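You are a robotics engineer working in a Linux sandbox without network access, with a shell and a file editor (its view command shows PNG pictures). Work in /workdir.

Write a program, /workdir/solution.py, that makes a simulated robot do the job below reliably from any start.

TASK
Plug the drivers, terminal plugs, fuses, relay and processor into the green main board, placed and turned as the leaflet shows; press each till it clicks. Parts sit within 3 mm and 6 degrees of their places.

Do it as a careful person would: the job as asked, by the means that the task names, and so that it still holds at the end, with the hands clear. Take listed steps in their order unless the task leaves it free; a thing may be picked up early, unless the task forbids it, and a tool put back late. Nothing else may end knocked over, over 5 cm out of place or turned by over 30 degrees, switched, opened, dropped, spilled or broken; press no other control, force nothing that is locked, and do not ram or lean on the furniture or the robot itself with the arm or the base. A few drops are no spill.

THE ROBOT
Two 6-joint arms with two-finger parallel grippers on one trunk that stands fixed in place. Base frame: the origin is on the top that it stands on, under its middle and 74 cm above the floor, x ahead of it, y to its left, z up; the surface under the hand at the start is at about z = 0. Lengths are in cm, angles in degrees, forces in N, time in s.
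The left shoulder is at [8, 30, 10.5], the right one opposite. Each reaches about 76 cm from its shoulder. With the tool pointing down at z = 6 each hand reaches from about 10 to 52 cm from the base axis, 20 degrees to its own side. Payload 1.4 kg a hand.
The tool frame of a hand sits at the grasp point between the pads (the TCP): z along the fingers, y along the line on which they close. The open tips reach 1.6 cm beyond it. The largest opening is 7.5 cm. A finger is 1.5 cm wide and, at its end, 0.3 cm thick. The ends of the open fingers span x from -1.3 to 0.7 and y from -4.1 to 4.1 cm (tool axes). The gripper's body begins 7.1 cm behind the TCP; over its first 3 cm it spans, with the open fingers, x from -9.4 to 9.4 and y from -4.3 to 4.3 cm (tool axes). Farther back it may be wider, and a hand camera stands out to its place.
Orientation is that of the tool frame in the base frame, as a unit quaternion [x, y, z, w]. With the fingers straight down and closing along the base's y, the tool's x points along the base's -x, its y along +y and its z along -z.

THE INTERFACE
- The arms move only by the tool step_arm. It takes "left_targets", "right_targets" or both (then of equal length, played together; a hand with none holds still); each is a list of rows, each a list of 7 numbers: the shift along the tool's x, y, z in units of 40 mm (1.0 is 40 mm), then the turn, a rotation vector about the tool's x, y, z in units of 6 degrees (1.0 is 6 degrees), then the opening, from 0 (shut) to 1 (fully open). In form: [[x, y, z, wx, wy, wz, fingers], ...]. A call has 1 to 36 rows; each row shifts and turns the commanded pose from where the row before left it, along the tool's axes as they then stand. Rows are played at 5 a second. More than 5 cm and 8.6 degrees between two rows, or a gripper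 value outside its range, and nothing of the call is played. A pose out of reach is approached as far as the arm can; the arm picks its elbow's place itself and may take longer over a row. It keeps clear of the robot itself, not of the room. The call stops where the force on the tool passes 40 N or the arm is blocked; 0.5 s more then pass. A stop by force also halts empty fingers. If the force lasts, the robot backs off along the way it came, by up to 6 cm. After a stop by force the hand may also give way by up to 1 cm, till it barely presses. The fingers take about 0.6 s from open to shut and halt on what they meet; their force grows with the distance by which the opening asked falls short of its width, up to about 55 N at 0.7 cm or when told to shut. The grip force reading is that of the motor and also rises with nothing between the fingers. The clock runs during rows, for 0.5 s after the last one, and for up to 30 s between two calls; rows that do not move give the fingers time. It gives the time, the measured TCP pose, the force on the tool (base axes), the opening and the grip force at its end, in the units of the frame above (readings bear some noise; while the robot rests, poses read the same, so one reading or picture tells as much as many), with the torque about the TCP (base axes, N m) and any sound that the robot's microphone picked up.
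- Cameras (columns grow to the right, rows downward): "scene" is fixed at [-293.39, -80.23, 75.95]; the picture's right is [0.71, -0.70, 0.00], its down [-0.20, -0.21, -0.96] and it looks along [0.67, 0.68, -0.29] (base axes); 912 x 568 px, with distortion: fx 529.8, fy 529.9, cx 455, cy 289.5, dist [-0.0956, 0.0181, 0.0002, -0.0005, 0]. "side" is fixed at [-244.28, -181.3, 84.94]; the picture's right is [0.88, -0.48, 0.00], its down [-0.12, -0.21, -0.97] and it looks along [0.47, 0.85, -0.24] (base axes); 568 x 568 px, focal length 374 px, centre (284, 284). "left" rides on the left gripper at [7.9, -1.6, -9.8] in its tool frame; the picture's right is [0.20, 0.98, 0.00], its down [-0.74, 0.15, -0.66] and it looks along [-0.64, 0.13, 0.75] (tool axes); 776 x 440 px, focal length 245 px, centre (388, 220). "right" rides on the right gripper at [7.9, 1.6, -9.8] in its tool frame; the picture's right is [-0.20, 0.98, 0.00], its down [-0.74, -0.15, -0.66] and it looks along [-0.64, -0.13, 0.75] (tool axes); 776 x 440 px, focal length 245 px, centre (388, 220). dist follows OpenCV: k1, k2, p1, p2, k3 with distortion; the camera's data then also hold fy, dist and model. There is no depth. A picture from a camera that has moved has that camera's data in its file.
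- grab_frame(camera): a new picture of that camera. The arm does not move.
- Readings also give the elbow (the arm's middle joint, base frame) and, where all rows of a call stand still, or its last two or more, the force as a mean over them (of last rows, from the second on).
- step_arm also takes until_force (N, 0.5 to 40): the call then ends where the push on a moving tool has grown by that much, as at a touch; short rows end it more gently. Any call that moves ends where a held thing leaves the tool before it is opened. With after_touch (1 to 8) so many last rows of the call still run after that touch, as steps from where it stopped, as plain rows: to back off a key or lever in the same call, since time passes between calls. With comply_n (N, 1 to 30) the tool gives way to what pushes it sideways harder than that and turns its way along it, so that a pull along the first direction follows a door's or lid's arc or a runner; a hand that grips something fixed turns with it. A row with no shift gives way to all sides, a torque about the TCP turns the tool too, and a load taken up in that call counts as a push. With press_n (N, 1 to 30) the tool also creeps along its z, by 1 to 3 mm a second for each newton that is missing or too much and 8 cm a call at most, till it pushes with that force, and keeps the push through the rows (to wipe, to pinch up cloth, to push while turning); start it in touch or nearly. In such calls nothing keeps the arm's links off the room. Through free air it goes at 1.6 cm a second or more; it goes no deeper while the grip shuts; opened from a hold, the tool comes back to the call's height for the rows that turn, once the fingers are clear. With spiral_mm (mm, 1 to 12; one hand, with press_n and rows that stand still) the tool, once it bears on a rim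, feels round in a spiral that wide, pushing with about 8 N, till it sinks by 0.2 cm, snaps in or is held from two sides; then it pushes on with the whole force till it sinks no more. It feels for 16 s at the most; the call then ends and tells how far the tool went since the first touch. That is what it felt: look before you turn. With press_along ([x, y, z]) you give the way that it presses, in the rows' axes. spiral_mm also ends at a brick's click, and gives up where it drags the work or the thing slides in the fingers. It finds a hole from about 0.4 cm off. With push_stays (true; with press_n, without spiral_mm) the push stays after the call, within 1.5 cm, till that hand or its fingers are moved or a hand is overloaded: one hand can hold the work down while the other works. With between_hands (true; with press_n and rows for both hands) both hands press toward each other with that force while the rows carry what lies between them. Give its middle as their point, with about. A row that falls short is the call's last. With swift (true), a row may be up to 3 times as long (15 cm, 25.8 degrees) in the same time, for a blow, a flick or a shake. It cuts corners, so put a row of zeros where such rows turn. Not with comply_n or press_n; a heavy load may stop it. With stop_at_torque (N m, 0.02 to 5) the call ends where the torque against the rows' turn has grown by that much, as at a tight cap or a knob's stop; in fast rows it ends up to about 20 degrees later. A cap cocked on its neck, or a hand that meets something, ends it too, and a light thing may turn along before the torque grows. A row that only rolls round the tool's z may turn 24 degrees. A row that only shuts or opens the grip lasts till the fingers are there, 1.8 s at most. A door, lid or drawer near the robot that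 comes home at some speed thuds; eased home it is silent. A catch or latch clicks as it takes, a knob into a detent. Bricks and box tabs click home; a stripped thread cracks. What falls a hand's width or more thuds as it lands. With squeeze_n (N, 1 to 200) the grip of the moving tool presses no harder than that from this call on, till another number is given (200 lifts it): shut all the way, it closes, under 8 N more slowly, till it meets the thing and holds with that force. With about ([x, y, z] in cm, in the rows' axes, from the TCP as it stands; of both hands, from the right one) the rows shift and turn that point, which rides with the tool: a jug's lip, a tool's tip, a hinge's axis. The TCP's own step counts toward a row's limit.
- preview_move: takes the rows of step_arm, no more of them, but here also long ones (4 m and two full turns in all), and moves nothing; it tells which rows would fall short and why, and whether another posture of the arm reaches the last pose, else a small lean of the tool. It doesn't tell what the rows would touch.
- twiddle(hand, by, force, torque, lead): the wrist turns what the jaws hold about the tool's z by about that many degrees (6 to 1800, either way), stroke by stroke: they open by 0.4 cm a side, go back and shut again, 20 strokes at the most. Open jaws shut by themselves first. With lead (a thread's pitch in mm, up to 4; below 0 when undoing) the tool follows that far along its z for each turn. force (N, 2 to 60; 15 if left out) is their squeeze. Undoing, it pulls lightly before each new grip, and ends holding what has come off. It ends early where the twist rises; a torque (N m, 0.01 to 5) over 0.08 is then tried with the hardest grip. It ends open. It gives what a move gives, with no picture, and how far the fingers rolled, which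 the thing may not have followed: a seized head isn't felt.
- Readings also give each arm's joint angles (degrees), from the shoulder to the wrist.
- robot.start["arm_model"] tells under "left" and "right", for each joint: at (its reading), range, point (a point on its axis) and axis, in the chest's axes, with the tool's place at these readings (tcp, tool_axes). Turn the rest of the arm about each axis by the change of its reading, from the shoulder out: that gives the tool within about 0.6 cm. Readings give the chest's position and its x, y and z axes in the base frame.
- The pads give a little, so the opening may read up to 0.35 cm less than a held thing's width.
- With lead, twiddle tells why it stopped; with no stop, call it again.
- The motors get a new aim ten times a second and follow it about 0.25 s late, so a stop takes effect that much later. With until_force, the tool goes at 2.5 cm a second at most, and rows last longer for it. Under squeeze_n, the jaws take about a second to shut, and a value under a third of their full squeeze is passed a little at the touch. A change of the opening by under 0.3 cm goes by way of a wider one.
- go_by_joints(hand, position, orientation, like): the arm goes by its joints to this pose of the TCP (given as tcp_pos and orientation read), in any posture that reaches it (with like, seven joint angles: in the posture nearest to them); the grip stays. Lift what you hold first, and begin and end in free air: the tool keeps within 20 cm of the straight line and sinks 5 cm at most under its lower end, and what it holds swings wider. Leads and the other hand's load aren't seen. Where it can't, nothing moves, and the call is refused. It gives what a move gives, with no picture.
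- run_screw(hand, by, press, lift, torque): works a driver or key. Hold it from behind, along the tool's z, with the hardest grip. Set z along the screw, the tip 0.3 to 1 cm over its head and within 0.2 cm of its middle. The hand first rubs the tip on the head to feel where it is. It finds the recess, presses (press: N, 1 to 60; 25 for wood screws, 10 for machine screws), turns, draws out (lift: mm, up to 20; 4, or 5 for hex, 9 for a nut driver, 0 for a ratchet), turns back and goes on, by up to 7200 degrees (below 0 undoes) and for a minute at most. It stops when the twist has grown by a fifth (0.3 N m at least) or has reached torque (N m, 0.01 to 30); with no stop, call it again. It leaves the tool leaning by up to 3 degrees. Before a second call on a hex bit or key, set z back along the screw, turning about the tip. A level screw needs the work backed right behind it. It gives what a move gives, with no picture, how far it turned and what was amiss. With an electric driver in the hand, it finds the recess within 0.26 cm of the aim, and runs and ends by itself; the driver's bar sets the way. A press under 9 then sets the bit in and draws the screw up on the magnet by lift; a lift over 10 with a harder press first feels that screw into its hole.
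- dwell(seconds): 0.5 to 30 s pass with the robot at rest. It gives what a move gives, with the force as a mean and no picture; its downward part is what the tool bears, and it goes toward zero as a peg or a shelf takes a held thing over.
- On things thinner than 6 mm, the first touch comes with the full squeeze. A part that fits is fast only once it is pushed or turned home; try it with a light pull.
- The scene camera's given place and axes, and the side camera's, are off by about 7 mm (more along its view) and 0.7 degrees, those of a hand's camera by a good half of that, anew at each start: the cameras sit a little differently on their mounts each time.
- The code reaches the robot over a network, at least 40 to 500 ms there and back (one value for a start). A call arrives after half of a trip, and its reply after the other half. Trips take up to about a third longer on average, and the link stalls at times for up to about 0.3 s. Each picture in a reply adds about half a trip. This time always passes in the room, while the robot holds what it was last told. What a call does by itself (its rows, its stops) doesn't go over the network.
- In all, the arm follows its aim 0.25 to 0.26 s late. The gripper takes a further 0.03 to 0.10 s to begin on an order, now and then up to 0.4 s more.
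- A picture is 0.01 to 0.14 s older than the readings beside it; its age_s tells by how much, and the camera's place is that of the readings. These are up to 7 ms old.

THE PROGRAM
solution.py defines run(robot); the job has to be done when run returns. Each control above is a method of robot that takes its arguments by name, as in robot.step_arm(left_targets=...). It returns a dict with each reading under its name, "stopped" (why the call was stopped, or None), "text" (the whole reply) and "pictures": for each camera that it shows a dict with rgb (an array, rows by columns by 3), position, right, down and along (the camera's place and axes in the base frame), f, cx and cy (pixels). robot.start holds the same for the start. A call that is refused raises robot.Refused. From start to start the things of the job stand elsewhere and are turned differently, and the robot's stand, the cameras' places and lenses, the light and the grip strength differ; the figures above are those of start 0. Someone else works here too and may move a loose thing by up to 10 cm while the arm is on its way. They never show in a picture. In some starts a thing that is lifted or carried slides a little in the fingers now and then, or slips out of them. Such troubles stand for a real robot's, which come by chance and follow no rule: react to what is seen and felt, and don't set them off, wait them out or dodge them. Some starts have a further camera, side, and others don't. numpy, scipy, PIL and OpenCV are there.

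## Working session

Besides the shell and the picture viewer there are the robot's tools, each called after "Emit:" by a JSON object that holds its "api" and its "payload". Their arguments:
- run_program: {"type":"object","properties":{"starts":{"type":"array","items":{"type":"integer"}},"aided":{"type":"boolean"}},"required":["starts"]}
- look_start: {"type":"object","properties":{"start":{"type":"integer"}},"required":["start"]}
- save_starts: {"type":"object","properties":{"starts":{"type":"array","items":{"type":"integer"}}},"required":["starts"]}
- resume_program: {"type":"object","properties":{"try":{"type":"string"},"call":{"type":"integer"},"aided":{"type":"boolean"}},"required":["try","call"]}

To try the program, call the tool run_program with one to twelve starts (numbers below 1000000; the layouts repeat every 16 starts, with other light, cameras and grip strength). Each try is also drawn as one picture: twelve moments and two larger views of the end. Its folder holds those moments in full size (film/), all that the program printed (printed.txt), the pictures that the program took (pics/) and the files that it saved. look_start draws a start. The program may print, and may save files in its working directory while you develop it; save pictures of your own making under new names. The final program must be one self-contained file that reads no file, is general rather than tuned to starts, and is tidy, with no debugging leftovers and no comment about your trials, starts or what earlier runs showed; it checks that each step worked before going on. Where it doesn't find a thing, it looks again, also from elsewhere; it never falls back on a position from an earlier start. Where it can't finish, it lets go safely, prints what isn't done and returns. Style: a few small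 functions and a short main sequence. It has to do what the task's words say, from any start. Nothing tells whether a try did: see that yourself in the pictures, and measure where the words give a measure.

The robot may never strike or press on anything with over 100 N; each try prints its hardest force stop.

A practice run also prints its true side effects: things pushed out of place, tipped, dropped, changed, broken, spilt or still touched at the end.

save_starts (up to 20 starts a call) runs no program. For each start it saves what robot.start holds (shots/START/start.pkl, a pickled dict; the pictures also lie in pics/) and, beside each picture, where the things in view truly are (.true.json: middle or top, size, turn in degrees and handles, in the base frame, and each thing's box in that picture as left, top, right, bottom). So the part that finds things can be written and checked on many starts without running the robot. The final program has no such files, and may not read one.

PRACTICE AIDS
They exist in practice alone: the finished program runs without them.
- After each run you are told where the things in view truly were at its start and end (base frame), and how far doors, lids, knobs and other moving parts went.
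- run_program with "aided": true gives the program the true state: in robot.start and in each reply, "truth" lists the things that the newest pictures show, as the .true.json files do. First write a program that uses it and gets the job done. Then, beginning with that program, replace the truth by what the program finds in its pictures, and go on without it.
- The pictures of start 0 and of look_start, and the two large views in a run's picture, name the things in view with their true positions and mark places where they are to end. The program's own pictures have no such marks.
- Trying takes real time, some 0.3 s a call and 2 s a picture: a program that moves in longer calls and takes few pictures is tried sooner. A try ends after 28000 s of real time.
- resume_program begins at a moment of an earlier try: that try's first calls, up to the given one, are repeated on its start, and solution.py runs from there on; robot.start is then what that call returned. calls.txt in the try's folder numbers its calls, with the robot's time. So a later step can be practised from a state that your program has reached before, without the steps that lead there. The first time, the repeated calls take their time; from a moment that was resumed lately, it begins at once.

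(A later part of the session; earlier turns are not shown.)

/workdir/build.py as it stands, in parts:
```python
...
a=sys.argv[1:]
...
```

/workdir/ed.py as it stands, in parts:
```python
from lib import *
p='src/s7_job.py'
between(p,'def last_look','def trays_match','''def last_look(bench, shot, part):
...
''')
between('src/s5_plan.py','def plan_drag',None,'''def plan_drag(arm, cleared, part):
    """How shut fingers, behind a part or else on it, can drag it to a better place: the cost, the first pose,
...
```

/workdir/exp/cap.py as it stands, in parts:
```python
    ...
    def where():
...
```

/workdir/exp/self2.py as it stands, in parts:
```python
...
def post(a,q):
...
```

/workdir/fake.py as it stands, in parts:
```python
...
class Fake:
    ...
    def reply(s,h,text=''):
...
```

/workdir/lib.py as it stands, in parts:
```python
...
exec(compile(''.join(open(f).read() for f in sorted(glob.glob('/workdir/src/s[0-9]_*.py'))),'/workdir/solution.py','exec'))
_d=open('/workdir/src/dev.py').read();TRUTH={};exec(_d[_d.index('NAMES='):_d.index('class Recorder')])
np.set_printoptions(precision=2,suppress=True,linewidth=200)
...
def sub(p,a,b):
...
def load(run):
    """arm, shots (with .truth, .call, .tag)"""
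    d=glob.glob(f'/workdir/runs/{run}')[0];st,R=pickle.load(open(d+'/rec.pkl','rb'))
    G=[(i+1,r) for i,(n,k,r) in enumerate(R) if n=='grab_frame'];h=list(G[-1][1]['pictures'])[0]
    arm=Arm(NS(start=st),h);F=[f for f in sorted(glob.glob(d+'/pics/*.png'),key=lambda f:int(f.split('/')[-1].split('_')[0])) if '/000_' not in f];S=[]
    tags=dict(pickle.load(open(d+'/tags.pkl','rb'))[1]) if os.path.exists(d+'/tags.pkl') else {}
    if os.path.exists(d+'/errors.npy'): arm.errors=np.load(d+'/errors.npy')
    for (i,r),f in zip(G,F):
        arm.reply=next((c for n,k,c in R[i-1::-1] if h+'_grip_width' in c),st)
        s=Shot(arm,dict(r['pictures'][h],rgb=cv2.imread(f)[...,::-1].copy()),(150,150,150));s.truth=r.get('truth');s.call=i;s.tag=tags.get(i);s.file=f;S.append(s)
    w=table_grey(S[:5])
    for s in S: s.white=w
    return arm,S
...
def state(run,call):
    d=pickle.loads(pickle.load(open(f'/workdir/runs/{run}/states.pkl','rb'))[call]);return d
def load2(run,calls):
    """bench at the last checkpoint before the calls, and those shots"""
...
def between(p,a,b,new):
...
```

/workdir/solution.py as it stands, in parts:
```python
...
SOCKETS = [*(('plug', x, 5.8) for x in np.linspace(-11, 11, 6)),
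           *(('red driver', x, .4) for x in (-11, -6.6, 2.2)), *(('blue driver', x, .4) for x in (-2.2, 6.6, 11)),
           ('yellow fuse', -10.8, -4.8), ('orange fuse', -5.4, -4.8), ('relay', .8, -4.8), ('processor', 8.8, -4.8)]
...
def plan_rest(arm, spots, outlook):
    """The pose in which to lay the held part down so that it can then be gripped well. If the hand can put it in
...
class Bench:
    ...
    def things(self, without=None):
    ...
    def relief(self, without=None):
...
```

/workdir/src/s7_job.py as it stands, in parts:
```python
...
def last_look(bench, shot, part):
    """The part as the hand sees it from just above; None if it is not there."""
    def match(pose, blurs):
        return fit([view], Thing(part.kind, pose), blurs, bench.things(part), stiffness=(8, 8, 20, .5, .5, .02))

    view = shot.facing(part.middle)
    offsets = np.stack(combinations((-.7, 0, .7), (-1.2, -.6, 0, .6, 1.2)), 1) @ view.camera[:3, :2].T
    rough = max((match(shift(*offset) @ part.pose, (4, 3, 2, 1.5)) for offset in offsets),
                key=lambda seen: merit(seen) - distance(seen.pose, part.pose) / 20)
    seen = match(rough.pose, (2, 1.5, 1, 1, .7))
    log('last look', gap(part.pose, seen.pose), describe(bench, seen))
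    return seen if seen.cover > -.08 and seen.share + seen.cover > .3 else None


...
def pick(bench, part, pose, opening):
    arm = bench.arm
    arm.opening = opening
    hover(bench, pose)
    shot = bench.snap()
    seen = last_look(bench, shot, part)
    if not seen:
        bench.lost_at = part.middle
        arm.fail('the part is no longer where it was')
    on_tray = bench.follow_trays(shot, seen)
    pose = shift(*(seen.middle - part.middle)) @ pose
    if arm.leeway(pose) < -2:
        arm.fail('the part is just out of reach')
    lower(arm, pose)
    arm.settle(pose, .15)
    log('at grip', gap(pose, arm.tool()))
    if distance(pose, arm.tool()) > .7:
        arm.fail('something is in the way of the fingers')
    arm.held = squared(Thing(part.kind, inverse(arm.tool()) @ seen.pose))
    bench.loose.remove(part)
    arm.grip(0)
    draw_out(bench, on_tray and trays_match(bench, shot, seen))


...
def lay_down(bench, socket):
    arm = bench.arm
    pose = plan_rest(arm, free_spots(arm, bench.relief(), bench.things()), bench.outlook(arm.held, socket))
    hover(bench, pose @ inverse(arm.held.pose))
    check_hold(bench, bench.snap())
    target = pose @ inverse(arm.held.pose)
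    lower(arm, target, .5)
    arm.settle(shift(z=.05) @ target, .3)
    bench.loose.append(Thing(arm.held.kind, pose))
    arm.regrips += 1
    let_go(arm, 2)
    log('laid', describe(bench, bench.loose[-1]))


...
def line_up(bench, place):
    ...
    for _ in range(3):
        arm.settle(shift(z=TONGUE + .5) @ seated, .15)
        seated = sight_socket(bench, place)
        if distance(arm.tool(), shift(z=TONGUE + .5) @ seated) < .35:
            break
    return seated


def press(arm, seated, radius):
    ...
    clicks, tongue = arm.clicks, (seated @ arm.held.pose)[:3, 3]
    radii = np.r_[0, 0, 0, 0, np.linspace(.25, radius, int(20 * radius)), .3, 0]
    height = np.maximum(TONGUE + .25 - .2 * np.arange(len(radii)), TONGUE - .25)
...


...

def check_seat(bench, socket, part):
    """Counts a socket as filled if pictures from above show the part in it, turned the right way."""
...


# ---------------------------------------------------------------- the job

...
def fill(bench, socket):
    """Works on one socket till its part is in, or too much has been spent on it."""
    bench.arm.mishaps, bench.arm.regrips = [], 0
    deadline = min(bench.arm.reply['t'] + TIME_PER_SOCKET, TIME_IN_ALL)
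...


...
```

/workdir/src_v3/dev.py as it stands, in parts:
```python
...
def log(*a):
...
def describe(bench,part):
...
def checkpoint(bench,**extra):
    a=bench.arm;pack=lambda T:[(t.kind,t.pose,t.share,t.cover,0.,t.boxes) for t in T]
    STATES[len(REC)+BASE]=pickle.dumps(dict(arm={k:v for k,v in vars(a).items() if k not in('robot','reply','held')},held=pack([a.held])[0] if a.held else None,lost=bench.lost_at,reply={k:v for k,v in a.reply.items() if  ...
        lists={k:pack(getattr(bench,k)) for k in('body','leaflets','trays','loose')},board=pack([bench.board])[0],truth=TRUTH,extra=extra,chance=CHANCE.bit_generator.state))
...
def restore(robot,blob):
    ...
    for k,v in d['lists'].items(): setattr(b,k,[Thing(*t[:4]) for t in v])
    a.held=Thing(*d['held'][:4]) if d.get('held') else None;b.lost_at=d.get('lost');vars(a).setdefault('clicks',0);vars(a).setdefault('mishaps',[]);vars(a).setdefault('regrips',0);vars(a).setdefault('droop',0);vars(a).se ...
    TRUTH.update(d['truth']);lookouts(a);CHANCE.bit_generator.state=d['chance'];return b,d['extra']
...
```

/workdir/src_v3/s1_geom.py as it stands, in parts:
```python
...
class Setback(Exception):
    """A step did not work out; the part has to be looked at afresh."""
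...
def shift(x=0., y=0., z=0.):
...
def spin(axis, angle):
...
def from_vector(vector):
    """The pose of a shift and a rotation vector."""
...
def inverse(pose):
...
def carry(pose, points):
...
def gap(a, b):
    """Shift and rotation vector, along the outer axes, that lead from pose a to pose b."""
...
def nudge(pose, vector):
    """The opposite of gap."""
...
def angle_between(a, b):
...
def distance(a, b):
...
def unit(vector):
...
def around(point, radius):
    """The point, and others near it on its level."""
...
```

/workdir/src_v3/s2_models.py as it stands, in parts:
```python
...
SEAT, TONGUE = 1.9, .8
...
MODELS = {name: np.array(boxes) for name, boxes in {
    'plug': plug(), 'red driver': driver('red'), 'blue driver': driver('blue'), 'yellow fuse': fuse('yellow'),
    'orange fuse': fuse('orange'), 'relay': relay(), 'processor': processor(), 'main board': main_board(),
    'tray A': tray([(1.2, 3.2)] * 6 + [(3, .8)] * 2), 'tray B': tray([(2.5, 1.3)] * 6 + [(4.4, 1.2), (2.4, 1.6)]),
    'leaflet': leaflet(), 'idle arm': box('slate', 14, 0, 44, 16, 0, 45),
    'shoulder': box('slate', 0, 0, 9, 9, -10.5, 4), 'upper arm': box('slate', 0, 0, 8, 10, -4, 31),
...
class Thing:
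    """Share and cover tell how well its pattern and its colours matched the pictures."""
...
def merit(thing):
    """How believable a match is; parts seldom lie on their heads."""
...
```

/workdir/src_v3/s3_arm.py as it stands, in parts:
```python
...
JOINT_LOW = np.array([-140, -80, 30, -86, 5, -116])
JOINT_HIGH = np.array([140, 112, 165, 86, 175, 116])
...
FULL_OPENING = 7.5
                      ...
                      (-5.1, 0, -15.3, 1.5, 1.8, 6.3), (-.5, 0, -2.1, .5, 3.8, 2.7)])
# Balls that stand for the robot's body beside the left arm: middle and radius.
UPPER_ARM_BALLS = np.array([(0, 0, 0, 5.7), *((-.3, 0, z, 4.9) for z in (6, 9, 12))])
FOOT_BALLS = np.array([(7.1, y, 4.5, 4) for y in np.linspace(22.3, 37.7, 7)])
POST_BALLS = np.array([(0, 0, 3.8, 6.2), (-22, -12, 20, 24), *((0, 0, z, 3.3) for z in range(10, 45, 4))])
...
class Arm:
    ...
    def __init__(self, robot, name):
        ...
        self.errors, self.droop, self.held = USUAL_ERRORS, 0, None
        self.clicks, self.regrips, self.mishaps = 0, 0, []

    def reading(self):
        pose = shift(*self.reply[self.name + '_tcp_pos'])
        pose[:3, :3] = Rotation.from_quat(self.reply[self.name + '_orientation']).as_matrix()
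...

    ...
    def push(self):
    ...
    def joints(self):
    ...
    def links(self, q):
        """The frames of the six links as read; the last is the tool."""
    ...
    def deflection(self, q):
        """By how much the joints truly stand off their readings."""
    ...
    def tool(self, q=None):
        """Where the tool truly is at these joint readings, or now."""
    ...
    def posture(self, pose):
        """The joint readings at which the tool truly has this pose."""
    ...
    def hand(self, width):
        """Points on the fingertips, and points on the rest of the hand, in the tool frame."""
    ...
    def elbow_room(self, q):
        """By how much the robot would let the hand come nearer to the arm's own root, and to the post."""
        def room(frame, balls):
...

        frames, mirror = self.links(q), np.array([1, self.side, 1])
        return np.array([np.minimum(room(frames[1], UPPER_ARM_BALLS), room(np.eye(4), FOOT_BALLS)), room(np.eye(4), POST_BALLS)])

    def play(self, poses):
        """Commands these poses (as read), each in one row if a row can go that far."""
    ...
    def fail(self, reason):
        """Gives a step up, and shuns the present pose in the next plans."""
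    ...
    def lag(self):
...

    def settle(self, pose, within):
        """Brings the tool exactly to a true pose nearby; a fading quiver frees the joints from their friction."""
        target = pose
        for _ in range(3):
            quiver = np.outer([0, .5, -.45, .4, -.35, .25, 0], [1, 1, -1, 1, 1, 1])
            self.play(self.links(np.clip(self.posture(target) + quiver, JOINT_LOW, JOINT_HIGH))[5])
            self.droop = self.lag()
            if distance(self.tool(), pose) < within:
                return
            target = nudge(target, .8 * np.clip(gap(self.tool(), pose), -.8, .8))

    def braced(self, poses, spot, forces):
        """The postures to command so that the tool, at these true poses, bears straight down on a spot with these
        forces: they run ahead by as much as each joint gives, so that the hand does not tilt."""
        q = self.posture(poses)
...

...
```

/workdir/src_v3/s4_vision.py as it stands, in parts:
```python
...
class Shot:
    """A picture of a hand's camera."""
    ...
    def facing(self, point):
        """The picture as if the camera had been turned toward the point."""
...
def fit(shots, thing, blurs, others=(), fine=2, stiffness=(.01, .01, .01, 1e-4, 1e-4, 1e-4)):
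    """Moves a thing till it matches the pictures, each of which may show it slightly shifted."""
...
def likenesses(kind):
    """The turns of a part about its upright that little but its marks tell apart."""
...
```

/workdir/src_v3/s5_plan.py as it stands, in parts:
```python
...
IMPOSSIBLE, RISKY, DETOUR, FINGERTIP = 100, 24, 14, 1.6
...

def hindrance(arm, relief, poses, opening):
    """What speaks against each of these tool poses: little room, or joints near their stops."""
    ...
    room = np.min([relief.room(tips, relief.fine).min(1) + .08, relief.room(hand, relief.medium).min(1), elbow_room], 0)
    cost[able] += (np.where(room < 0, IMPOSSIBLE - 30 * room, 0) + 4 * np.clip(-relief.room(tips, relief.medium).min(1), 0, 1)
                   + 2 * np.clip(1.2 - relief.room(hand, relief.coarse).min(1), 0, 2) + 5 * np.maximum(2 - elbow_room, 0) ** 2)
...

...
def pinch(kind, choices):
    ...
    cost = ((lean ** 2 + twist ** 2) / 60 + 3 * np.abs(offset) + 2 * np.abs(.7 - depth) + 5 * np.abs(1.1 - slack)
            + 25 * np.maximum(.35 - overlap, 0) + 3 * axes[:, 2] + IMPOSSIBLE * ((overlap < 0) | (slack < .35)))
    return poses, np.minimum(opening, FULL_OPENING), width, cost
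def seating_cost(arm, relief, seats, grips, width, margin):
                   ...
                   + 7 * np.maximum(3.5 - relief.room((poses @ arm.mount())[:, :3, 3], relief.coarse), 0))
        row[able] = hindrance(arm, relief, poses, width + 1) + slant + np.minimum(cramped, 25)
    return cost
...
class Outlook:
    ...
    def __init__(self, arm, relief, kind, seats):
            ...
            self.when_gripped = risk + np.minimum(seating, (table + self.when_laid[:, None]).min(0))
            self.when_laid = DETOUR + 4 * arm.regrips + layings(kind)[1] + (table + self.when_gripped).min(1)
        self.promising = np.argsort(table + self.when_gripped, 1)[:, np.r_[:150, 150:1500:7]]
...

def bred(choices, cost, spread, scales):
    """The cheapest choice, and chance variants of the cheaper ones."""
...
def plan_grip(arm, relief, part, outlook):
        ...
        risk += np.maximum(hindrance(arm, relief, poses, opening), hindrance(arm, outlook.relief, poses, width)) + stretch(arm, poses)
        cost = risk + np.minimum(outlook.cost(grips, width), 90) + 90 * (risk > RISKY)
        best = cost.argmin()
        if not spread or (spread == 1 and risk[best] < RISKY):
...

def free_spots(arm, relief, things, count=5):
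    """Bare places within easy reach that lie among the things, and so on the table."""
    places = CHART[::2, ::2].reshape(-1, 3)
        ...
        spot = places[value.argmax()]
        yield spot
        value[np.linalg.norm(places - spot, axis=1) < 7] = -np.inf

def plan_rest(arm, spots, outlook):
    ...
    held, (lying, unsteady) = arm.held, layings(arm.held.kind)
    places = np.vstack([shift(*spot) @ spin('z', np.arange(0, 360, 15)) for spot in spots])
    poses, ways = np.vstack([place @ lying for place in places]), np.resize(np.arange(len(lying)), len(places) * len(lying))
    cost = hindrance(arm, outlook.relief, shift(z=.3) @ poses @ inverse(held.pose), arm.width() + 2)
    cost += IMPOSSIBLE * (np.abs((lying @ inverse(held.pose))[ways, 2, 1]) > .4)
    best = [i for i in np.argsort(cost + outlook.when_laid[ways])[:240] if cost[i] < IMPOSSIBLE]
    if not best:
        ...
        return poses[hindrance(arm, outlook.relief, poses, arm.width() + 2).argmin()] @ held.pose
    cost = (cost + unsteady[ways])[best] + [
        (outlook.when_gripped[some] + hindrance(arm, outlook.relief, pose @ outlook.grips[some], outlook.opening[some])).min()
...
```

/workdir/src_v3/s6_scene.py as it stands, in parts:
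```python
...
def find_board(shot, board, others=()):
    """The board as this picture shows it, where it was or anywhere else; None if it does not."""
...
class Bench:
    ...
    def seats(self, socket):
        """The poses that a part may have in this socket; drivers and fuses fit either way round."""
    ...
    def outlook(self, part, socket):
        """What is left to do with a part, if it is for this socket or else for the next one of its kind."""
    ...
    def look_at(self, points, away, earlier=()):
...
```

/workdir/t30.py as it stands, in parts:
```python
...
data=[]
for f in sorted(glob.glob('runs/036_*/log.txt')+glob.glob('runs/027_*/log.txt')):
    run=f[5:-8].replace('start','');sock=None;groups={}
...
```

```bash
cd /workdir && export OMP_NUM_THREADS=1 && grep -n "def merit" -A3 src/*; cat > t31.py <<'EOF'
from lib import *
D=pickle.load(open('checks.pkl','rb'))
def mk(d): s=Shot.__new__(Shot);vars(s).update(d);return s
out=[]
for run,calls,sock,tilt,boxes,views in D:
    kind=sock[0];board=Thing('main board',np.eye(4),boxes=boxes);seat=shift(*sock[1:],SEAT);r=[]
    for v in views:
        view=[mk(v)]
        F=[fit(view,Thing(kind,seat@shift(z=.4)@turn@shift(z=-.4)),(1.5,1,.7,.7),[board],stiffness=(60,60,60,.01,.01,.1)) for turn in (np.eye(4),*spin('y',np.array([-7,7])),*spin('x',np.array([-7,7])))]
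        s=max(F,key=lambda f:f.share);ray=unit(v['camera'][:3,3]-seat[:3,3]);g=gap(seat,s.pose)
        r.append(f'{g[3]:.1f},{g[4]:.1f} s{s.share:.2f}/{F[0].share:.2f} d{np.linalg.norm(g[:3]):.2f} ray{ray[0]:.1f},{ray[1]:.1f}')
    out.append((kind.split()[-1],tilt,run,calls[0],' | '.join(r)))
for o in sorted(out):
    if o[0]=='driver' or o[1]>0: print(*o)
EOF
time python3 t31.py
```

```text
src/s2_models.py:134:def merit(thing):
src/s2_models.py-135-    """How believable a match is; parts seldom lie on their heads."""
src/s2_models.py-136-    return thing.share + thing.cover - .25 * (thing.pose[2, 2] < -.5)
driver 0.0 027_0 530 -0.6,0.9 s0.80/0.80 d0.04 ray0.1,0.3
driver 0.0 027_0 557 2.4,1.3 s0.46/0.45 d0.08 ray0.1,0.4
driver 0.0 027_0 620 0.3,-0.0 s0.68/0.68 d0.07 ray0.5,0.2
driver 0.0 027_1 369 -2.4,0.8 s0.58/0.58 d0.06 ray0.1,-0.5
driver 0.0 027_10 249 1.2,-0.1 s0.48/0.48 d0.04 ray-0.2,-0.5
driver 0.0 027_12 305 2.1,4.0 s0.59/0.36 d0.07 ray-0.0,0.1
driver 0.0 027_14 301 -0.5,-0.5 s0.80/0.80 d0.03 ray0.3,0.5
driver 0.0 027_14 381 -0.5,-1.7 s0.85/0.85 d0.12 ray0.3,0.3
driver 0.0 027_6 392 -0.3,1.8 s0.75/0.75 d0.04 ray-0.3,-0.0
driver 0.0 027_6 430 1.2,2.3 s0.87/0.87 d0.11 ray-0.2,-0.2
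driver 0.0 027_7 254 -1.6,1.0 s0.82/0.82 d0.07 ray-0.1,0.1
driver 0.0 027_7 330 0.2,2.4 s0.75/0.75 d0.07 ray-0.3,0.0
driver 0.0 027_7 408 -0.8,-4.1 s0.59/0.55 d0.08 ray0.4,-0.2
driver 0.0 036_13 313 -1.1,-1.6 s0.75/0.75 d0.05 ray0.5,0.2
driver 0.0 036_15 241 -0.0,0.4 s0.64/0.64 d0.02 ray-0.2,0.6
driver 0.0 036_15 337 -0.3,2.1 s0.76/0.76 d0.04 ray-0.4,-0.0
driver 0.0 036_15 383 -0.8,-11.5 s0.49/0.28 d0.19 ray-0.0,0.3 | -0.2,-3.1 s0.62/0.24 d0.08 ray0.5,-0.2
driver 0.0 036_2 359 0.4,1.5 s0.72/0.72 d0.05 ray-0.2,-0.0
driver 0.0 036_3 236 -0.8,-1.1 s0.74/0.74 d0.02 ray0.4,0.5
driver 0.0 036_4 251 1.2,2.0 s0.77/0.77 d0.10 ray-0.2,-0.5
driver 0.0 036_4 275 0.7,1.3 s0.78/0.78 d0.09 ray-0.3,-0.4
driver 0.0 036_4 300 0.1,1.3 s0.77/0.77 d0.08 ray-0.6,-0.1
driver 0.0 036_4 379 -1.1,-0.0 s0.62/0.62 d0.06 ray-0.1,-0.6
driver 0.0 036_8 286 1.2,-12.1 s0.56/0.14 d0.19 ray-0.0,-0.4 | -2.8,-8.6 s0.51/0.48 d0.11 ray0.1,0.6
driver 0.0 036_8 313 -0.7,-0.1 s0.60/0.60 d0.03 ray0.5,0.3
driver 0.0 036_9 273 -0.1,1.0 s0.74/0.74 d0.02 ray-0.4,-0.2
driver 0.0 036_9 369 0.7,-0.3 s0.70/0.70 d0.07 ray0.2,-0.5
driver 1.0 027_1 319 -1.0,2.6 s0.52/0.52 d0.10 ray0.1,0.5
driver 1.0 027_10 480 0.7,-1.3 s0.70/0.70 d0.02 ray-0.2,-0.6
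driver 1.0 027_7 355 2.4,0.0 s0.71/0.71 d0.02 ray0.4,-0.1
driver 1.0 036_15 286 0.7,-0.4 s0.67/0.67 d0.05 ray0.2,0.6
driver 1.0 036_2 264 -1.0,-1.4 s0.75/0.75 d0.06 ray0.5,-0.2
driver 1.0 036_3 301 1.4,-0.9 s0.77/0.77 d0.07 ray0.2,-0.1
driver 1.0 036_3 357 -1.3,-0.7 s0.82/0.82 d0.08 ray0.3,0.1
driver 1.0 036_3 425 0.4,1.8 s0.70/0.70 d0.06 ray-0.1,0.1
driver 1.0 036_5 341 0.9,1.5 s0.83/0.83 d0.06 ray-0.2,-0.3
driver 1.0 036_8 237 0.9,0.2 s0.70/0.70 d0.04 ray0.4,-0.5
driver 1.0 036_9 341 -0.3,1.2 s0.76/0.76 d0.05 ray-0.2,-0.5
driver 2.0 027_1 344 -0.2,0.3 s0.73/0.73 d0.07 ray0.5,-0.1
driver 2.0 027_1 427 -0.6,1.4 s0.79/0.79 d0.03 ray-0.3,-0.1
driver 2.0 027_14 406 -2.2,10.4 s0.60/0.25 d0.18 ray-0.0,0.4 | 1.1,-2.7 s0.51/0.51 d0.06 ray0.2,-0.5
driver 2.0 036_2 387 -1.1,0.5 s0.70/0.70 d0.04 ray0.5,0.3
driver 2.0 036_3 331 -1.9,2.3 s0.72/0.19 d0.07 ray-0.5,0.2 | 0.7,-0.3 s0.83/0.83 d0.07 ray0.4,0.1
driver 3.0 027_10 426 -2.5,1.4 s0.57/0.57 d0.10 ray-0.5,-0.2
driver 3.0 027_10 454 -0.8,3.7 s0.69/0.69 d0.03 ray-0.3,-0.3
driver 3.0 027_12 908 -1.6,1.6 s0.64/0.64 d0.06 ray-0.0,0.3
driver 3.0 027_6 455 7.3,0.2 s0.44/0.42 d0.05 ray-0.2,0.1
driver 3.0 036_5 274 -0.6,1.1 s0.71/0.71 d0.04 ray0.5,0.2
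driver 4.0 027_1 270 -1.9,-2.8 s0.43/0.41 d0.07 ray0.6,0.1
driver 4.0 027_14 449 0.1,5.7 s0.82/0.32 d0.04 ray-0.2,0.2 | 0.2,2.2 s0.67/0.67 d0.07 ray0.5,-0.3
driver 4.0 027_6 322 2.2,-4.3 s0.48/0.26 d0.08 ray0.4,-0.1 | -0.4,-2.5 s0.83/0.83 d0.05 ray-0.5,-0.1
driver 4.0 036_13 460 -0.7,5.4 s0.68/0.47 d0.05 ray-0.1,0.1
driver 5.0 027_0 692 -1.1,-4.6 s0.52/0.20 d0.06 ray0.2,0.5 | 0.4,-3.7 s0.77/0.34 d0.07 ray-0.3,-0.3 | 0.2,-3.4 s0.61/0.53 d0.15 ray0.6,-0.2
driver 5.0 027_1 396 3.5,-0.0 s0.42/0.37 d0.13 ray0.5,-0.0 | 1.4,6.5 s0.77/0.54 d0.12 ray-0.4,-0.2 | 2.2,6.1 s0.81/0.30 d0.10 ray-0.1,-0.6
driver 8.0 036_5 366 0.2,-7.4 s0.19/0.07 d0.11 ray0.3,0.1 | -0.0,-6.7 s0.86/0.31 d0.06 ray-0.5,-0.2 | 0.6,-8.7 s0.68/0.18 d0.10 ray0.4,-0.4
fuse 1.0 027_7 466 -2.9,-0.2 s0.51/0.49 d0.07 ray-0.2,0.5
fuse 1.0 036_3 475 1.3,-0.1 s0.57/0.57 d0.09 ray-0.4,0.3
fuse 1.0 036_8 384 -0.1,-0.5 s0.59/0.59 d0.09 ray0.4,0.1
plug 1.0 027_1 68 2.8,0.5 s0.78/0.77 d0.05 ray0.4,0.3
plug 1.0 027_14 81 1.3,0.5 s0.95/0.95 d0.04 ray-0.1,-0.4
plug 1.0 027_14 165 1.1,0.6 s0.87/0.87 d0.04 ray0.3,0.5
plug 1.0 027_7 162 0.6,-0.6 s0.80/0.80 d0.02 ray-0.4,0.3
plug 1.0 036_13 224 0.5,-1.0 s0.75/0.75 d0.02 ray0.5,0.4
plug 1.0 036_4 89 -0.1,-1.4 s0.89/0.89 d0.02 ray-0.1,-0.5
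plug 1.0 036_5 237 0.1,0.4 s0.88/0.88 d0.03 ray-0.2,-0.5
plug 2.0 027_7 112 -1.3,0.2 s0.77/0.77 d0.03 ray-0.4,0.3
processor 2.0 027_12 727 -1.4,-1.7 s0.74/0.72 d0.11 ray-0.5,0.1
processor 3.0 036_8 483 -0.1,3.1 s0.66/0.53 d0.13 ray0.4,0.4
relay 1.0 036_2 557 2.1,-0.2 s0.69/0.69 d0.07 ray0.4,0.3
relay 2.0 036_15 559 -2.4,0.4 s0.69/0.69 d0.04 ray-0.5,0.1
relay 2.0 036_8 457 0.2,0.6 s0.60/0.60 d0.04 ray-0.1,-0.6
real	0m20.054s
user	0m19.652s
sys	0m0.387s
```

```bash
cd /workdir && export OMP_NUM_THREADS=1 && python3 - <<'EOF'
from lib import *
J='src/s7_job.py';P='src/s5_plan.py';A='src/s3_arm.py'
sub(J,"return seen if seen.cover > -.08 and seen.share + seen.cover > .3 else None","return seen if seen.share > .65 or (seen.cover > -.08 and seen.share + seen.cover > .3) else None")
sub(J,"int(20 * radius)","int(36 * radius ** 2)")
between(J,'def check_seat(','# ---------------------------------------------------------------- the job','''def in_socket(views, board, kind, seat):
    """How a part stands in its socket; it may have clicked in at a slant."""
    slants = from_vector(np.outer([0, -7, 7], [0, 0, 0, 0, 1, 0]))
    return max((fit(views, Thing(kind, seat @ slant), (1.5, 1, .7, .7), [board], stiffness=(60, 60, 60, .01, .01, .1))
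                for slant in slants), key=lambda seen: seen.share)


def check_seat(bench, socket, part):
    """Counts a socket as filled if pictures from above show the part upright in it, turned the right way."""
    kind, x, y = socket
    seat, board = shift(x, y, SEAT), replace(bench.board, pose=np.eye(4))
    bench.arm.opening, shots, views = FULL_OPENING, [], []
    for least_share, most_slant, lead in ((.6, 3, .04), (.45, 4, .01), (.3, 4.5, 0)):
        shots.append(bench.look_at(around(part.middle, 2), 13, shots))
        view = copy(shots[-1])
        view.camera = inverse((find_board(view, bench.board, [part]) or bench.board).pose) @ view.camera
        views.append(view.facing(Thing(kind, seat).middle))
        seen = in_socket(views, board, kind, seat)
        right, *wrong = (merit(fit(views, Thing(kind, seen.pose @ turn), [.7], [board])) for turn in likenesses(kind))
        log('check', [(round(float(seen.share), 2), round(float(right), 2))], np.array(wrong), gap(seat, seen.pose), describe(bench, part).split('|')[-1])
        if (seen.share > least_share and distance(seen.pose, seat) < .3 and angle_between(seen.pose, seat) < most_slant
                and all(right > other + lead for other in wrong)):
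            bench.loose.remove(part)
            bench.empty.remove(socket)
            bench.board.boxes = np.vstack([bench.board.boxes, part.boxes + [x, y, SEAT, x, y, SEAT, 0]])
            return
    raise Setback('the part does not sit right')


''')
sub(J,"    slants = from_vector(np.outer([0, -7, 7], [0, 0, 0, 0, 1, 0]))\n","")
sub(J,"seat @ slant), (1.5","seat @ spin('y', slant)), (1.5")
sub(J,"for slant in slants)","for slant in (0, -6, 6))")
sub(J,"""        arm.settle(shift(z=TONGUE + .5) @ seated, .15)
""","""        if arm.settle(shift(z=TONGUE + .5) @ seated, .15) > .7:
            arm.fail('something is in the way of the hand')
""")
sub(J,"""    arm.settle(pose, .15)
    log('at grip', gap(pose, arm.tool()))
    if distance(pose, arm.tool()) > .7:
        arm.fail('something is in the way of the fingers')
""","""    if arm.settle(pose, .15) > .7:
        arm.fail('something is in the way of the fingers')
    log('at grip', gap(pose, arm.tool()))
""")
sub(J,"""    arm.regrips += 1
""","""    arm.given_up.append(arm.held)
""")
sub(J,"bench.arm.mishaps, bench.arm.regrips = [], 0","bench.arm.mishaps, bench.arm.given_up = [], []")
sub(A,"self.clicks, self.regrips, self.mishaps = 0, 0, []","self.clicks, self.given_up, self.mishaps = 0, [], []")
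between(A,"    def settle(","    def braced(",'''    def settle(self, pose, within):
        """Brings the tool to a true pose nearby, unless it is held up, and tells how far off it stays.
        A fading quiver frees the joints from their friction."""
        target = pose
        for _ in range(3):
            quiver = np.outer([0, .5, -.45, .4, -.35, .25, 0], [1, 1, -1, 1, 1, 1])
            self.play(self.links(np.clip(self.posture(target) + quiver, JOINT_LOW, JOINT_HIGH))[5])
            self.droop = self.lag()
            if distance(self.tool(), pose) < within or np.abs(self.droop[:3]).max() > 1.5:
                break
            target = nudge(target, .8 * np.clip(gap(self.tool(), pose), -.8, .8))
        return distance(self.tool(), pose)

''')
sub(P,"4 * arm.regrips","4 * len(arm.given_up)")
sub(P,"row[able] = hindrance(arm, relief, poses, width + 1)","row[able] = hindrance(arm, relief, shift(z=.25 - margin) @ poses, width + 1)")
sub(P,"def free_spots(arm, relief, things, count=5):","def free_spots(arm, relief, things, count=16):")
sub(P,"axis=1) < 7] = -np.inf","axis=1) < 4.5] = -np.inf")
sub(P,"        yield spot\n","        yield spot, value.max()\n")
sub(P,'''"""Bare places within easy reach that lie among the things, and so on the table."""''','''"""Bare places within easy reach that lie among the things, and so on the table, each with its worth."""''')
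sub(P,"""    places = np.vstack([shift(*spot) @ spin('z', np.arange(0, 360, 15)) for spot in spots])
""","""    spots, worth = zip(*spots)
    places = np.vstack([shift(*spot) @ spin('z', np.arange(0, 360, 15)) for spot in spots])
""")
sub(P,"""    cost += IMPOSSIBLE * (np.abs((lying @ inverse(held.pose))[ways, 2, 1]) > .4)
    best = [i for i in np.argsort(cost + outlook.when_laid[ways])[:240]""","""    cost += IMPOSSIBLE * (np.abs((lying @ inverse(held.pose))[ways, 2, 1]) > .4) + max(worth) - np.repeat(worth, len(poses) // len(spots))
    best = [i for i in np.argsort(cost + outlook.when_laid[ways])[:400]""")
sub(P,"cost = (cost + unsteady[ways])[best] + [","cost = (cost + (unsteady + outlook.when_laid / 3)[ways])[best] + [")
sub(P,"""def bred(choices""",'''def repetition(arm, kind, grips):
    """What speaks against grips like those that have been given up before."""
    alike = sum(np.exp(-(angle_between(grips, spin('z', turn) @ inverse(held.pose)) / 15) ** 2)
                for held in arm.given_up for turn in (0, 180) if held.kind == kind)
    return 1.5 * alike ** 2


def bred(choices''')
sub(P,"+ 90 * (risk > RISKY)\n","+ 90 * (risk > RISKY) + repetition(arm, part.kind, grips)\n")
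sub(P,"+ 3 * axes[:, 2] + IMPOSSIBLE","+ axes @ [0, 5 * ('driver' in kind), 3] + IMPOSSIBLE")
sub('src/dev.py',"vars(a).setdefault('regrips',0)","vars(a).setdefault('given_up',[]);a.given_up=[]")
sub('src/dev.py',"not in('robot','reply','held')","not in('robot','reply','held','given_up')")
EOF
grep -n "regrips\|def push\|push()" src/s*; cat > /tmp/t.py <<'EOF'
from lib import *
import lib
def phys(arm,q):
    fr=arm.links(q+arm.deflection(q));pts=carry(inverse(fr[0]@shift(2))@fr[5],arm.hand(3.)[1]);i=np.linalg.norm(pts,axis=1).argmin();return np.linalg.norm(pts[i]),pts[i]
for run in sorted(glob.glob('runs/036_*')+glob.glob('runs/027_*')+glob.glob('runs/029_*')):
    try: st,R=pickle.load(open(run+'/rec.pkl','rb'));S=pickle.load(open(run+'/states.pkl','rb'))
    except Exception: continue
    if len(S)<3: continue
    b,_=load2(run[5:].replace('start',''),[sorted(S)[2]]);arm=b.arm;h=arm.name;out=[]
    for c,(n,k,r) in enumerate(R):
        if h+'_tcp_pos' not in r: continue
        arm.reply=r;q=arm.joints();d,p=phys(arm,q)
        if d<6.3: out.append(f'{c+1}:{d:.1f}{p.round(1)}/F{np.linalg.norm(r[h+"_ft_force"]):.0f}')
    if out: print(run[5:],' '.join(out[:10]))
EOF
python3 - < /tmp/t.py
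```

```text
src/s3_arm.py:52:    def push(self):
027_start12 288:6.2[4.6 1.1 4.1]/F1 289:6.0[4.6 1.2 3.7]/F1 290:6.0[4.6 1.2 3.7]/F1 310:5.8[ 5.7 -0.3 -1.3]/F2 324:5.6[ 5.5 -0.5 -0.9]/F1 331:5.7[ 5.5 -0.6 -1.5]/F4 352:6.1[ 6.  -0.3  0.3]/F2 366:6.2[ 5.9 -1.9  0.1]/F1 373:6.1[ 5.9 -1.4  0.4]/F3 380:6.2[6.1 1.2 0. ]/F5
027_start6 644:5.8[ 3.7 -3.3  3. ]/F2 645:6.0[ 4.  -3.4  2.9]/F4 647:5.6[ 4.5 -3.3  0.6]/F1 648:5.5[ 4.4 -3.3  0.5]/F1 649:5.5[ 4.4 -3.3  0.6]/F1 651:5.6[ 4.5 -3.3  0.7]/F3 652:5.5[ 4.4 -3.2  0.6]/F4 653:5.5[ 4.4 -3.2  0.5]/F1 655:5.6[ 4.5 -3.3  0.8]/F0 656:5.6[ 4.5 -3.3  0.6]/F2
029_start12 46:5.3[ 5.  -1.8 -0.9]/F3 48:5.4[0.6 4.1 3.4]/F2 49:4.9[0.5 3.9 2.9]/F4 50:5.0[0.6 3.9 3.1]/F2 51:5.1[ 4.8 -1.7 -0.1]/F3
036_start8 269:5.6[ 3.5 -3.   3.1]/F1 270:5.3[ 3.4 -3.   2.7]/F1 271:5.3[ 3.4 -3.   2.7]/F1
036_start9 633:4.9[ 2.6 -2.8  2.9]/F3 634:5.1[ 3.1 -2.9  2.8]/F2 636:4.8[ 3.4 -3.   1.6]/F14 637:4.8[ 3.5 -3.   1.4]/F21 638:4.7[ 3.5 -2.9  1.3]/F29 643:5.1[ 3.  -2.9  2.9]/F3 644:5.3[ 3.3 -3.   2.9]/F5 646:4.8[ 3.4 -3.1  1.6]/F12 647:4.9[ 3.4 -3.1  1.6]/F18 648:4.8[ 3.4 -3.   1.5]/F27
```

```bash
cd /workdir && export OMP_NUM_THREADS=1 && python3 - <<'EOF'
from lib import *
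A='src/s3_arm.py'
sub(A,"""    def push(self):
        return self.reply[self.name + '_ft_force'][2]

""","")
sub(A,'''"""By how much the robot would let the hand come nearer to the arm's own root, and to the post."""''','''"""By how much the hand may come nearer to the arm's own root, and to the post."""''')
sub(A,"""        frames, mirror = self.links(q), np.array([1, self.side, 1])
        return np.array([np.minimum(room(frames[1], UPPER_ARM_BALLS), room(np.eye(4), FOOT_BALLS)), room(np.eye(4), POST_BALLS)])
""","""        frames, true, mirror = self.links(q), self.links(q + self.deflection(q)), np.array([1, self.side, 1])
        shoulder = np.linalg.norm(carry(inverse(true[1]) @ true[5], HOUSING_EDGE), axis=-1).min(-1) - SHOULDER_RADIUS
        return np.array([np.min([shoulder, room(frames[1], UPPER_ARM_BALLS), room(np.eye(4), FOOT_BALLS)], 0), room(np.eye(4), POST_BALLS)])
""")
sub(A,"# Balls that stand for","HOUSING_EDGE, SHOULDER_RADIUS = list(product([1], (-4.5, 0, 4.5), (-6.3, -9.2))), 4.9\n# Balls that stand for")
EOF
cat > unused.py <<'EOF'
import ast,sys,re,collections
s=open('solution.py').read();t=ast.parse(s)
names=collections.Counter(n.id for n in ast.walk(t) if isinstance(n,ast.Name) and isinstance(n.ctx,ast.Load))+collections.Counter(n.attr for n in ast.walk(t) if isinstance(n,ast.Attribute) and isinstance(n.ctx,ast.Load))
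import builtins
defined=set(dir(builtins))
for n in ast.walk(t):
    if isinstance(n,(ast.FunctionDef,ast.ClassDef)):
        defined.add(n.name)
        if not names[n.name] and not n.name.startswith('__'): print('unused def',n.name)
    if isinstance(n,ast.FunctionDef):
        L={m.id for m in ast.walk(n) if isinstance(m,ast.Name) and isinstance(m.ctx,ast.Load)}
        for v in {m.id for m in ast.walk(n) if isinstance(m,ast.Name) and isinstance(m.ctx,ast.Store)}|{a.arg for a in n.args.args}:
            if v not in L and v not in('_','self'): print('unused local',n.name,v)
    if isinstance(n,ast.Name) and isinstance(n.ctx,ast.Store):
        defined.add(n.id)
        if not names[n.id] and n.id!='_': print('unused',n.id)
    if isinstance(n,ast.Attribute) and isinstance(n.ctx,ast.Store) and not names[n.attr]: print('unused attr',n.attr)
    if isinstance(n,ast.arg): defined.add(n.arg)
    if isinstance(n,ast.alias):
        defined.add(n.asname or n.name)
        if not names[n.asname or n.name]: print('unused import',n.name)
print('undefined',{n.id for n in ast.walk(t) if isinstance(n,ast.Name)}-defined)
EOF
./build.py final; python3 unused.py; cat > /tmp/t.py <<'EOF'
from lib import *
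for run,c,s in (('036_4',392,12),('036_4',410,12),('036_4',463,12),('036_9',518,12),('036_9',771,13),('036_9',853,13),('036_5',189,5),('036_9',199,5)):
    b,_=load2(run,[c]);arm=b.arm;t=time.time();o=b.outlook(arm.held,SOCKETS[s]);print(run,c,o.when_laid);t1=time.time()
    plan_rest(arm,free_spots(arm,b.relief(),b.things()),o);print(round(t1-t,1),round(time.time()-t1,1))
EOF
python3 - < /tmp/t.py
```

```text
1674 lines
unused def run
undefined {'setback'}
036_4 392 [42.53 63.63 58.94 63.63 42.53]
rest 75.31 up [ 0. -1.  0.] [ 48.08 -26.59] [  9.  41.  72.  61.  88. -54.]
0.3 1.0
036_4 410 [42.53 63.63 58.94 63.63 42.53]
rest 51.58 up [-1.  0.  0.] [ 28.   -46.16] [-70.  -9. 156.  13.  54. 114.]
0.2 0.7
036_4 463 [42.53 63.63 58.94 63.63 42.53]
rest 51.16 up [-1.  0.  0.] [ 28.   -46.16] [-70.  -8. 156.  13.  54. 112.]
0.2 0.9
036_9 518 [25.67 47.02 42.21 47.02 25.67]
rest 52.01 up [ 0. -1.  0.] [ 38.16 -38.  ] [-12.  25.  97.  47.  89. -10.]
0.2 1.2
036_9 771 [128.09 119.09 119.09 119.09 128.09]
rest 160.72 up [ 0. -1.  0.] [19.7 10.3] [ 77.  11. 127.  -5. 111.  26.]
0.2 0.8
036_9 853 [128.09 119.09 119.09 119.09 128.09]
rest 163.7 up [0. 1. 0.] [ 41.84 -42.  ] [  4.  27. 110.  40. 126. -83.]
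0.2 0.5
036_5 189 [50.12 39.52 35.95 33.28 39.28 17.79]
rest 23.82 up [1. 0. 0.] [31.8 48.2] [ -53.   19.  113.   59.   41. -103.]
0.1 1.0
036_9 199 [49.48 38.98 35.41 33.27 38.74 17.9 ]
rest 18.85 up [1. 0. 0.] [29.  10.7] [  78.   33.   96.   36.  124. -103.]
0.1 0.6
```

```bash
cd /workdir && export OMP_NUM_THREADS=1 && python3 - <<'EOF'
from lib import *
P='src/s5_plan.py'
sub(P,"def hindrance(arm, relief, poses, opening):","def hindrance(arm, relief, poses, opening, margin=0.):")
sub(P,"np.where(room < 0, IMPOSSIBLE - 30 * room, 0) + 4","IMPOSSIBLE * (room < 0) + 30 * np.maximum(margin - room, 0) + 4")
sub(P,"shift(z=.25 - margin) @ poses, width + 1)","shift(z=.25 - margin / 2) @ poses, width + 1, margin)")
EOF
cat > t32.py <<'EOF'
from lib import *
import lib
rng=np.random.default_rng(0)
for run in [f'036_{i}' for i in (2,3,4,5,8,9,13,15)]+[f'027_{i}' for i in (0,1,6,7,10,11,12,14)]:
    S=pickle.load(open('runs/'+run.replace('_','_start')+'/states.pkl','rb'));b,_=load2(run,[sorted(S)[1]]);b.loose=[];B0=b.board.pose;box0=b.board.boxes;out=[]
    for trial in range(5):
        a=rng.uniform(0,6.3);d=rng.uniform(4,10)*(trial>0);b.board.pose=shift(d*np.cos(a),d*np.sin(a))@B0@spin('z',rng.uniform(-15,15)*(trial>0));r=[]
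        for s in (12,13):
            b.board.boxes=np.vstack([box0]+[MODELS[k]+[x,y,SEAT,x,y,SEAT,0] for k,x,y in SOCKETS[:s]])
            o=b.outlook(Thing(SOCKETS[s][0],np.eye(4)),SOCKETS[s]);r.append(f"{o.when_laid[1]:.0f}")
        out.append('/'.join(r)+f"(r{np.linalg.norm((o.seats[0,:3,3]-b.arm.foot)[:2]):.0f})")
    print(run,*out)
EOF
python3 t32.py
```

```text
036_2 21/25(r35) 25/25(r42) 25/25(r29) 21/20(r45) 25/25(r37)
036_3 40/40(r29) 40/41(r28) 40/40(r36) 40/40(r24) 40/40(r37)
036_4 64/17(r19) 119/18(r19) 258/122(r10) 52/58(r15) 119/119(r15)
036_5 16/16(r26) 18/19(r33) 16/16(r30) 16/16(r24) 17/16(r30)
036_8 16/16(r26) 16/18(r20) 16/16(r31) 16/17(r31) 16/27(r17)
036_9 47/58(r13) 47/58(r18) 126/137(r6) 119/121(r9) 47/58(r16)
036_13 50/59(r26) 44/40(r36) 48/52(r27) 47/46(r32) 40/40(r34)
036_15 54/54(r32) 54/54(r41) 54/54(r40) 54/54(r34) 54/54(r40)
027_0 36/36(r43) 36/38(r39) 38/38(r48) 34/38(r40) 34/38(r48)
027_1 16/17(r32) 19/25(r38) 16/16(r27) 16/16(r27) 25/25(r34)
027_6 46/50(r14) 57/68(r10) 46/50(r17) 19/50(r21) 224/249(r5)
027_7 37/37(r29) 37/37(r34) 37/37(r35) 37/37(r36) 37/37(r38)
027_10 51/19(r21) 119/25(r19) 67/119(r15) 119/40(r17) 120/29(r17)
027_11 48/56(r26) 39/39(r32) 47/48(r24) 39/54(r24) 39/40(r31)
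027_12 47/54(r31) 47/54(r31) 47/54(r38) 47/54(r34) 47/54(r36)
027_14 38/38(r38) 38/40(r35) 38/37(r32) 38/38(r45) 39/38(r40)
```

```bash
cd /workdir && export OMP_NUM_THREADS=1 && sed -i "s/,min(pickle.load(open(f\"runs\/{sys.argv\[1\].replace('_','_start')}\/states.pkl\",'rb'))))/,sorted(pickle.load(open(f\"runs\/{sys.argv[1].replace('_','_start')}\/states.pkl\",'rb')))[1])/" fake.py && ./build.py && timeout 570 python3 fake.py 036_4 2>&1 | tail -8; ./sm.py 000 | cut -c1-600; ./lg.py 000_0 0 9999 +SETBACK\|Trace\|Error\|check | cut -c1-120 | head -30
```

```text
1767 lines
16 of 16 parts are plugged in.
real 288 s, cpu 288 s
== 000_start0 16 sockets t 573.1999999999933  
  1plu@1 RRPIc
60 check [(.92, 1.12)] [.3] [.01 .02 .02 .78 -.2 -.06] plug at [28 -19 3.19] r 25 up [0 0 1] yaw -44 sh .00 cv .00
82 check [(.97, 1.26)] [.59] [-.01 .01 -.01 -.01 .16 -.05] plug at [31 -22 3.19] r 27 up [0 0 1] yaw -44 sh .00 cv .00
104 check [(.98, 1.08)] [.31] [0 0 .01 .07 -.11 -.19] plug at [34 -25 3.19] r 29 up [0 0 1] yaw -44 sh .00 cv .00
126 check [(.96, 1.2)] [.47] [0 .01 0 .33 .07 -.09] plug at [37 -28 3.19] r 32 up [0 0 1] yaw -44 sh .00 cv .00
148 check [(.97, 1.2)] [.48] [0 0 0 .01 -.04 0] plug at [40 -31 3.19] r 35 up [0 0 1] yaw -44 sh .00 cv .00
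187 check [(.97, 1.17)] [.52] [0 .01 0 .23 .05 .15] plug at [44 -34 3.19] r 38 up [0 0 1] yaw -44 sh .00 cv .00
209 check [(.91, 1.1)] [] [0 0 0 .03 -.02 -.04] red driver at [24 -23 3.12] r 20 up [0 0 1] yaw -44 sh .00 cv .00
231 check [(.92, 1.14)] [] [0 0 0 -.02 .04 -.04] red driver at [27 -26 3.12] r 22 up [0 0 1] yaw -44 sh .00 cv .00
253 check [(.89, 1.09)] [] [0 .01 0 .14 .01 .01] red driver at [34 -32 3.12] r 28 up [0 0 1] yaw -44 sh .00 cv .00
275 check [(.72, .84)] [] [-.01 -.05 .05 -.65 .17 .1] blue driver at [30 -29 3.12] r 25 up [0 0 1] yaw -44 sh .00 cv .00
297 check [(.94, 1.08)] [] [0 -.01 -.01 -.02 .04 .01] blue driver at [37 -35 3.12] r 32 up [0 0 1] yaw -44 sh .00 cv .00
319 check [(.86, 1.03)] [] [0 0 0 -.03 -.06 .04] blue driver at [40 -38 3.12] r 35 up [0 0 1] yaw -44 sh .00 cv .00
375 check [(.86, 1.36)] [] [-.01 -.01 0 -.15 .17 .12] yellow fuse at [21 -27 3.34] r 15 up [0 0 1] yaw -44 sh .00 cv .00
414 check [(.75, 1.09)] [] [0 0 0 -.12 -.09 -.1] orange fuse at [24 -30 3.34] r 19 up [0 0 1] yaw -44 sh .00 cv .00
470 check [(.99, 1.21)] [.17 .8 .17] [0 0 0 0 .07 -.08] relay at [29 -35 3.51] r 24 up [0 0 1] yaw -44 sh .00 cv .00
492 check [(.95, 1.8)] [1.6] [0 .01 0 .44 -.11 -.08] processor at [35 -40 2.92] r 31 up [0 0 1] yaw -44 sh .00 cv .00
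```

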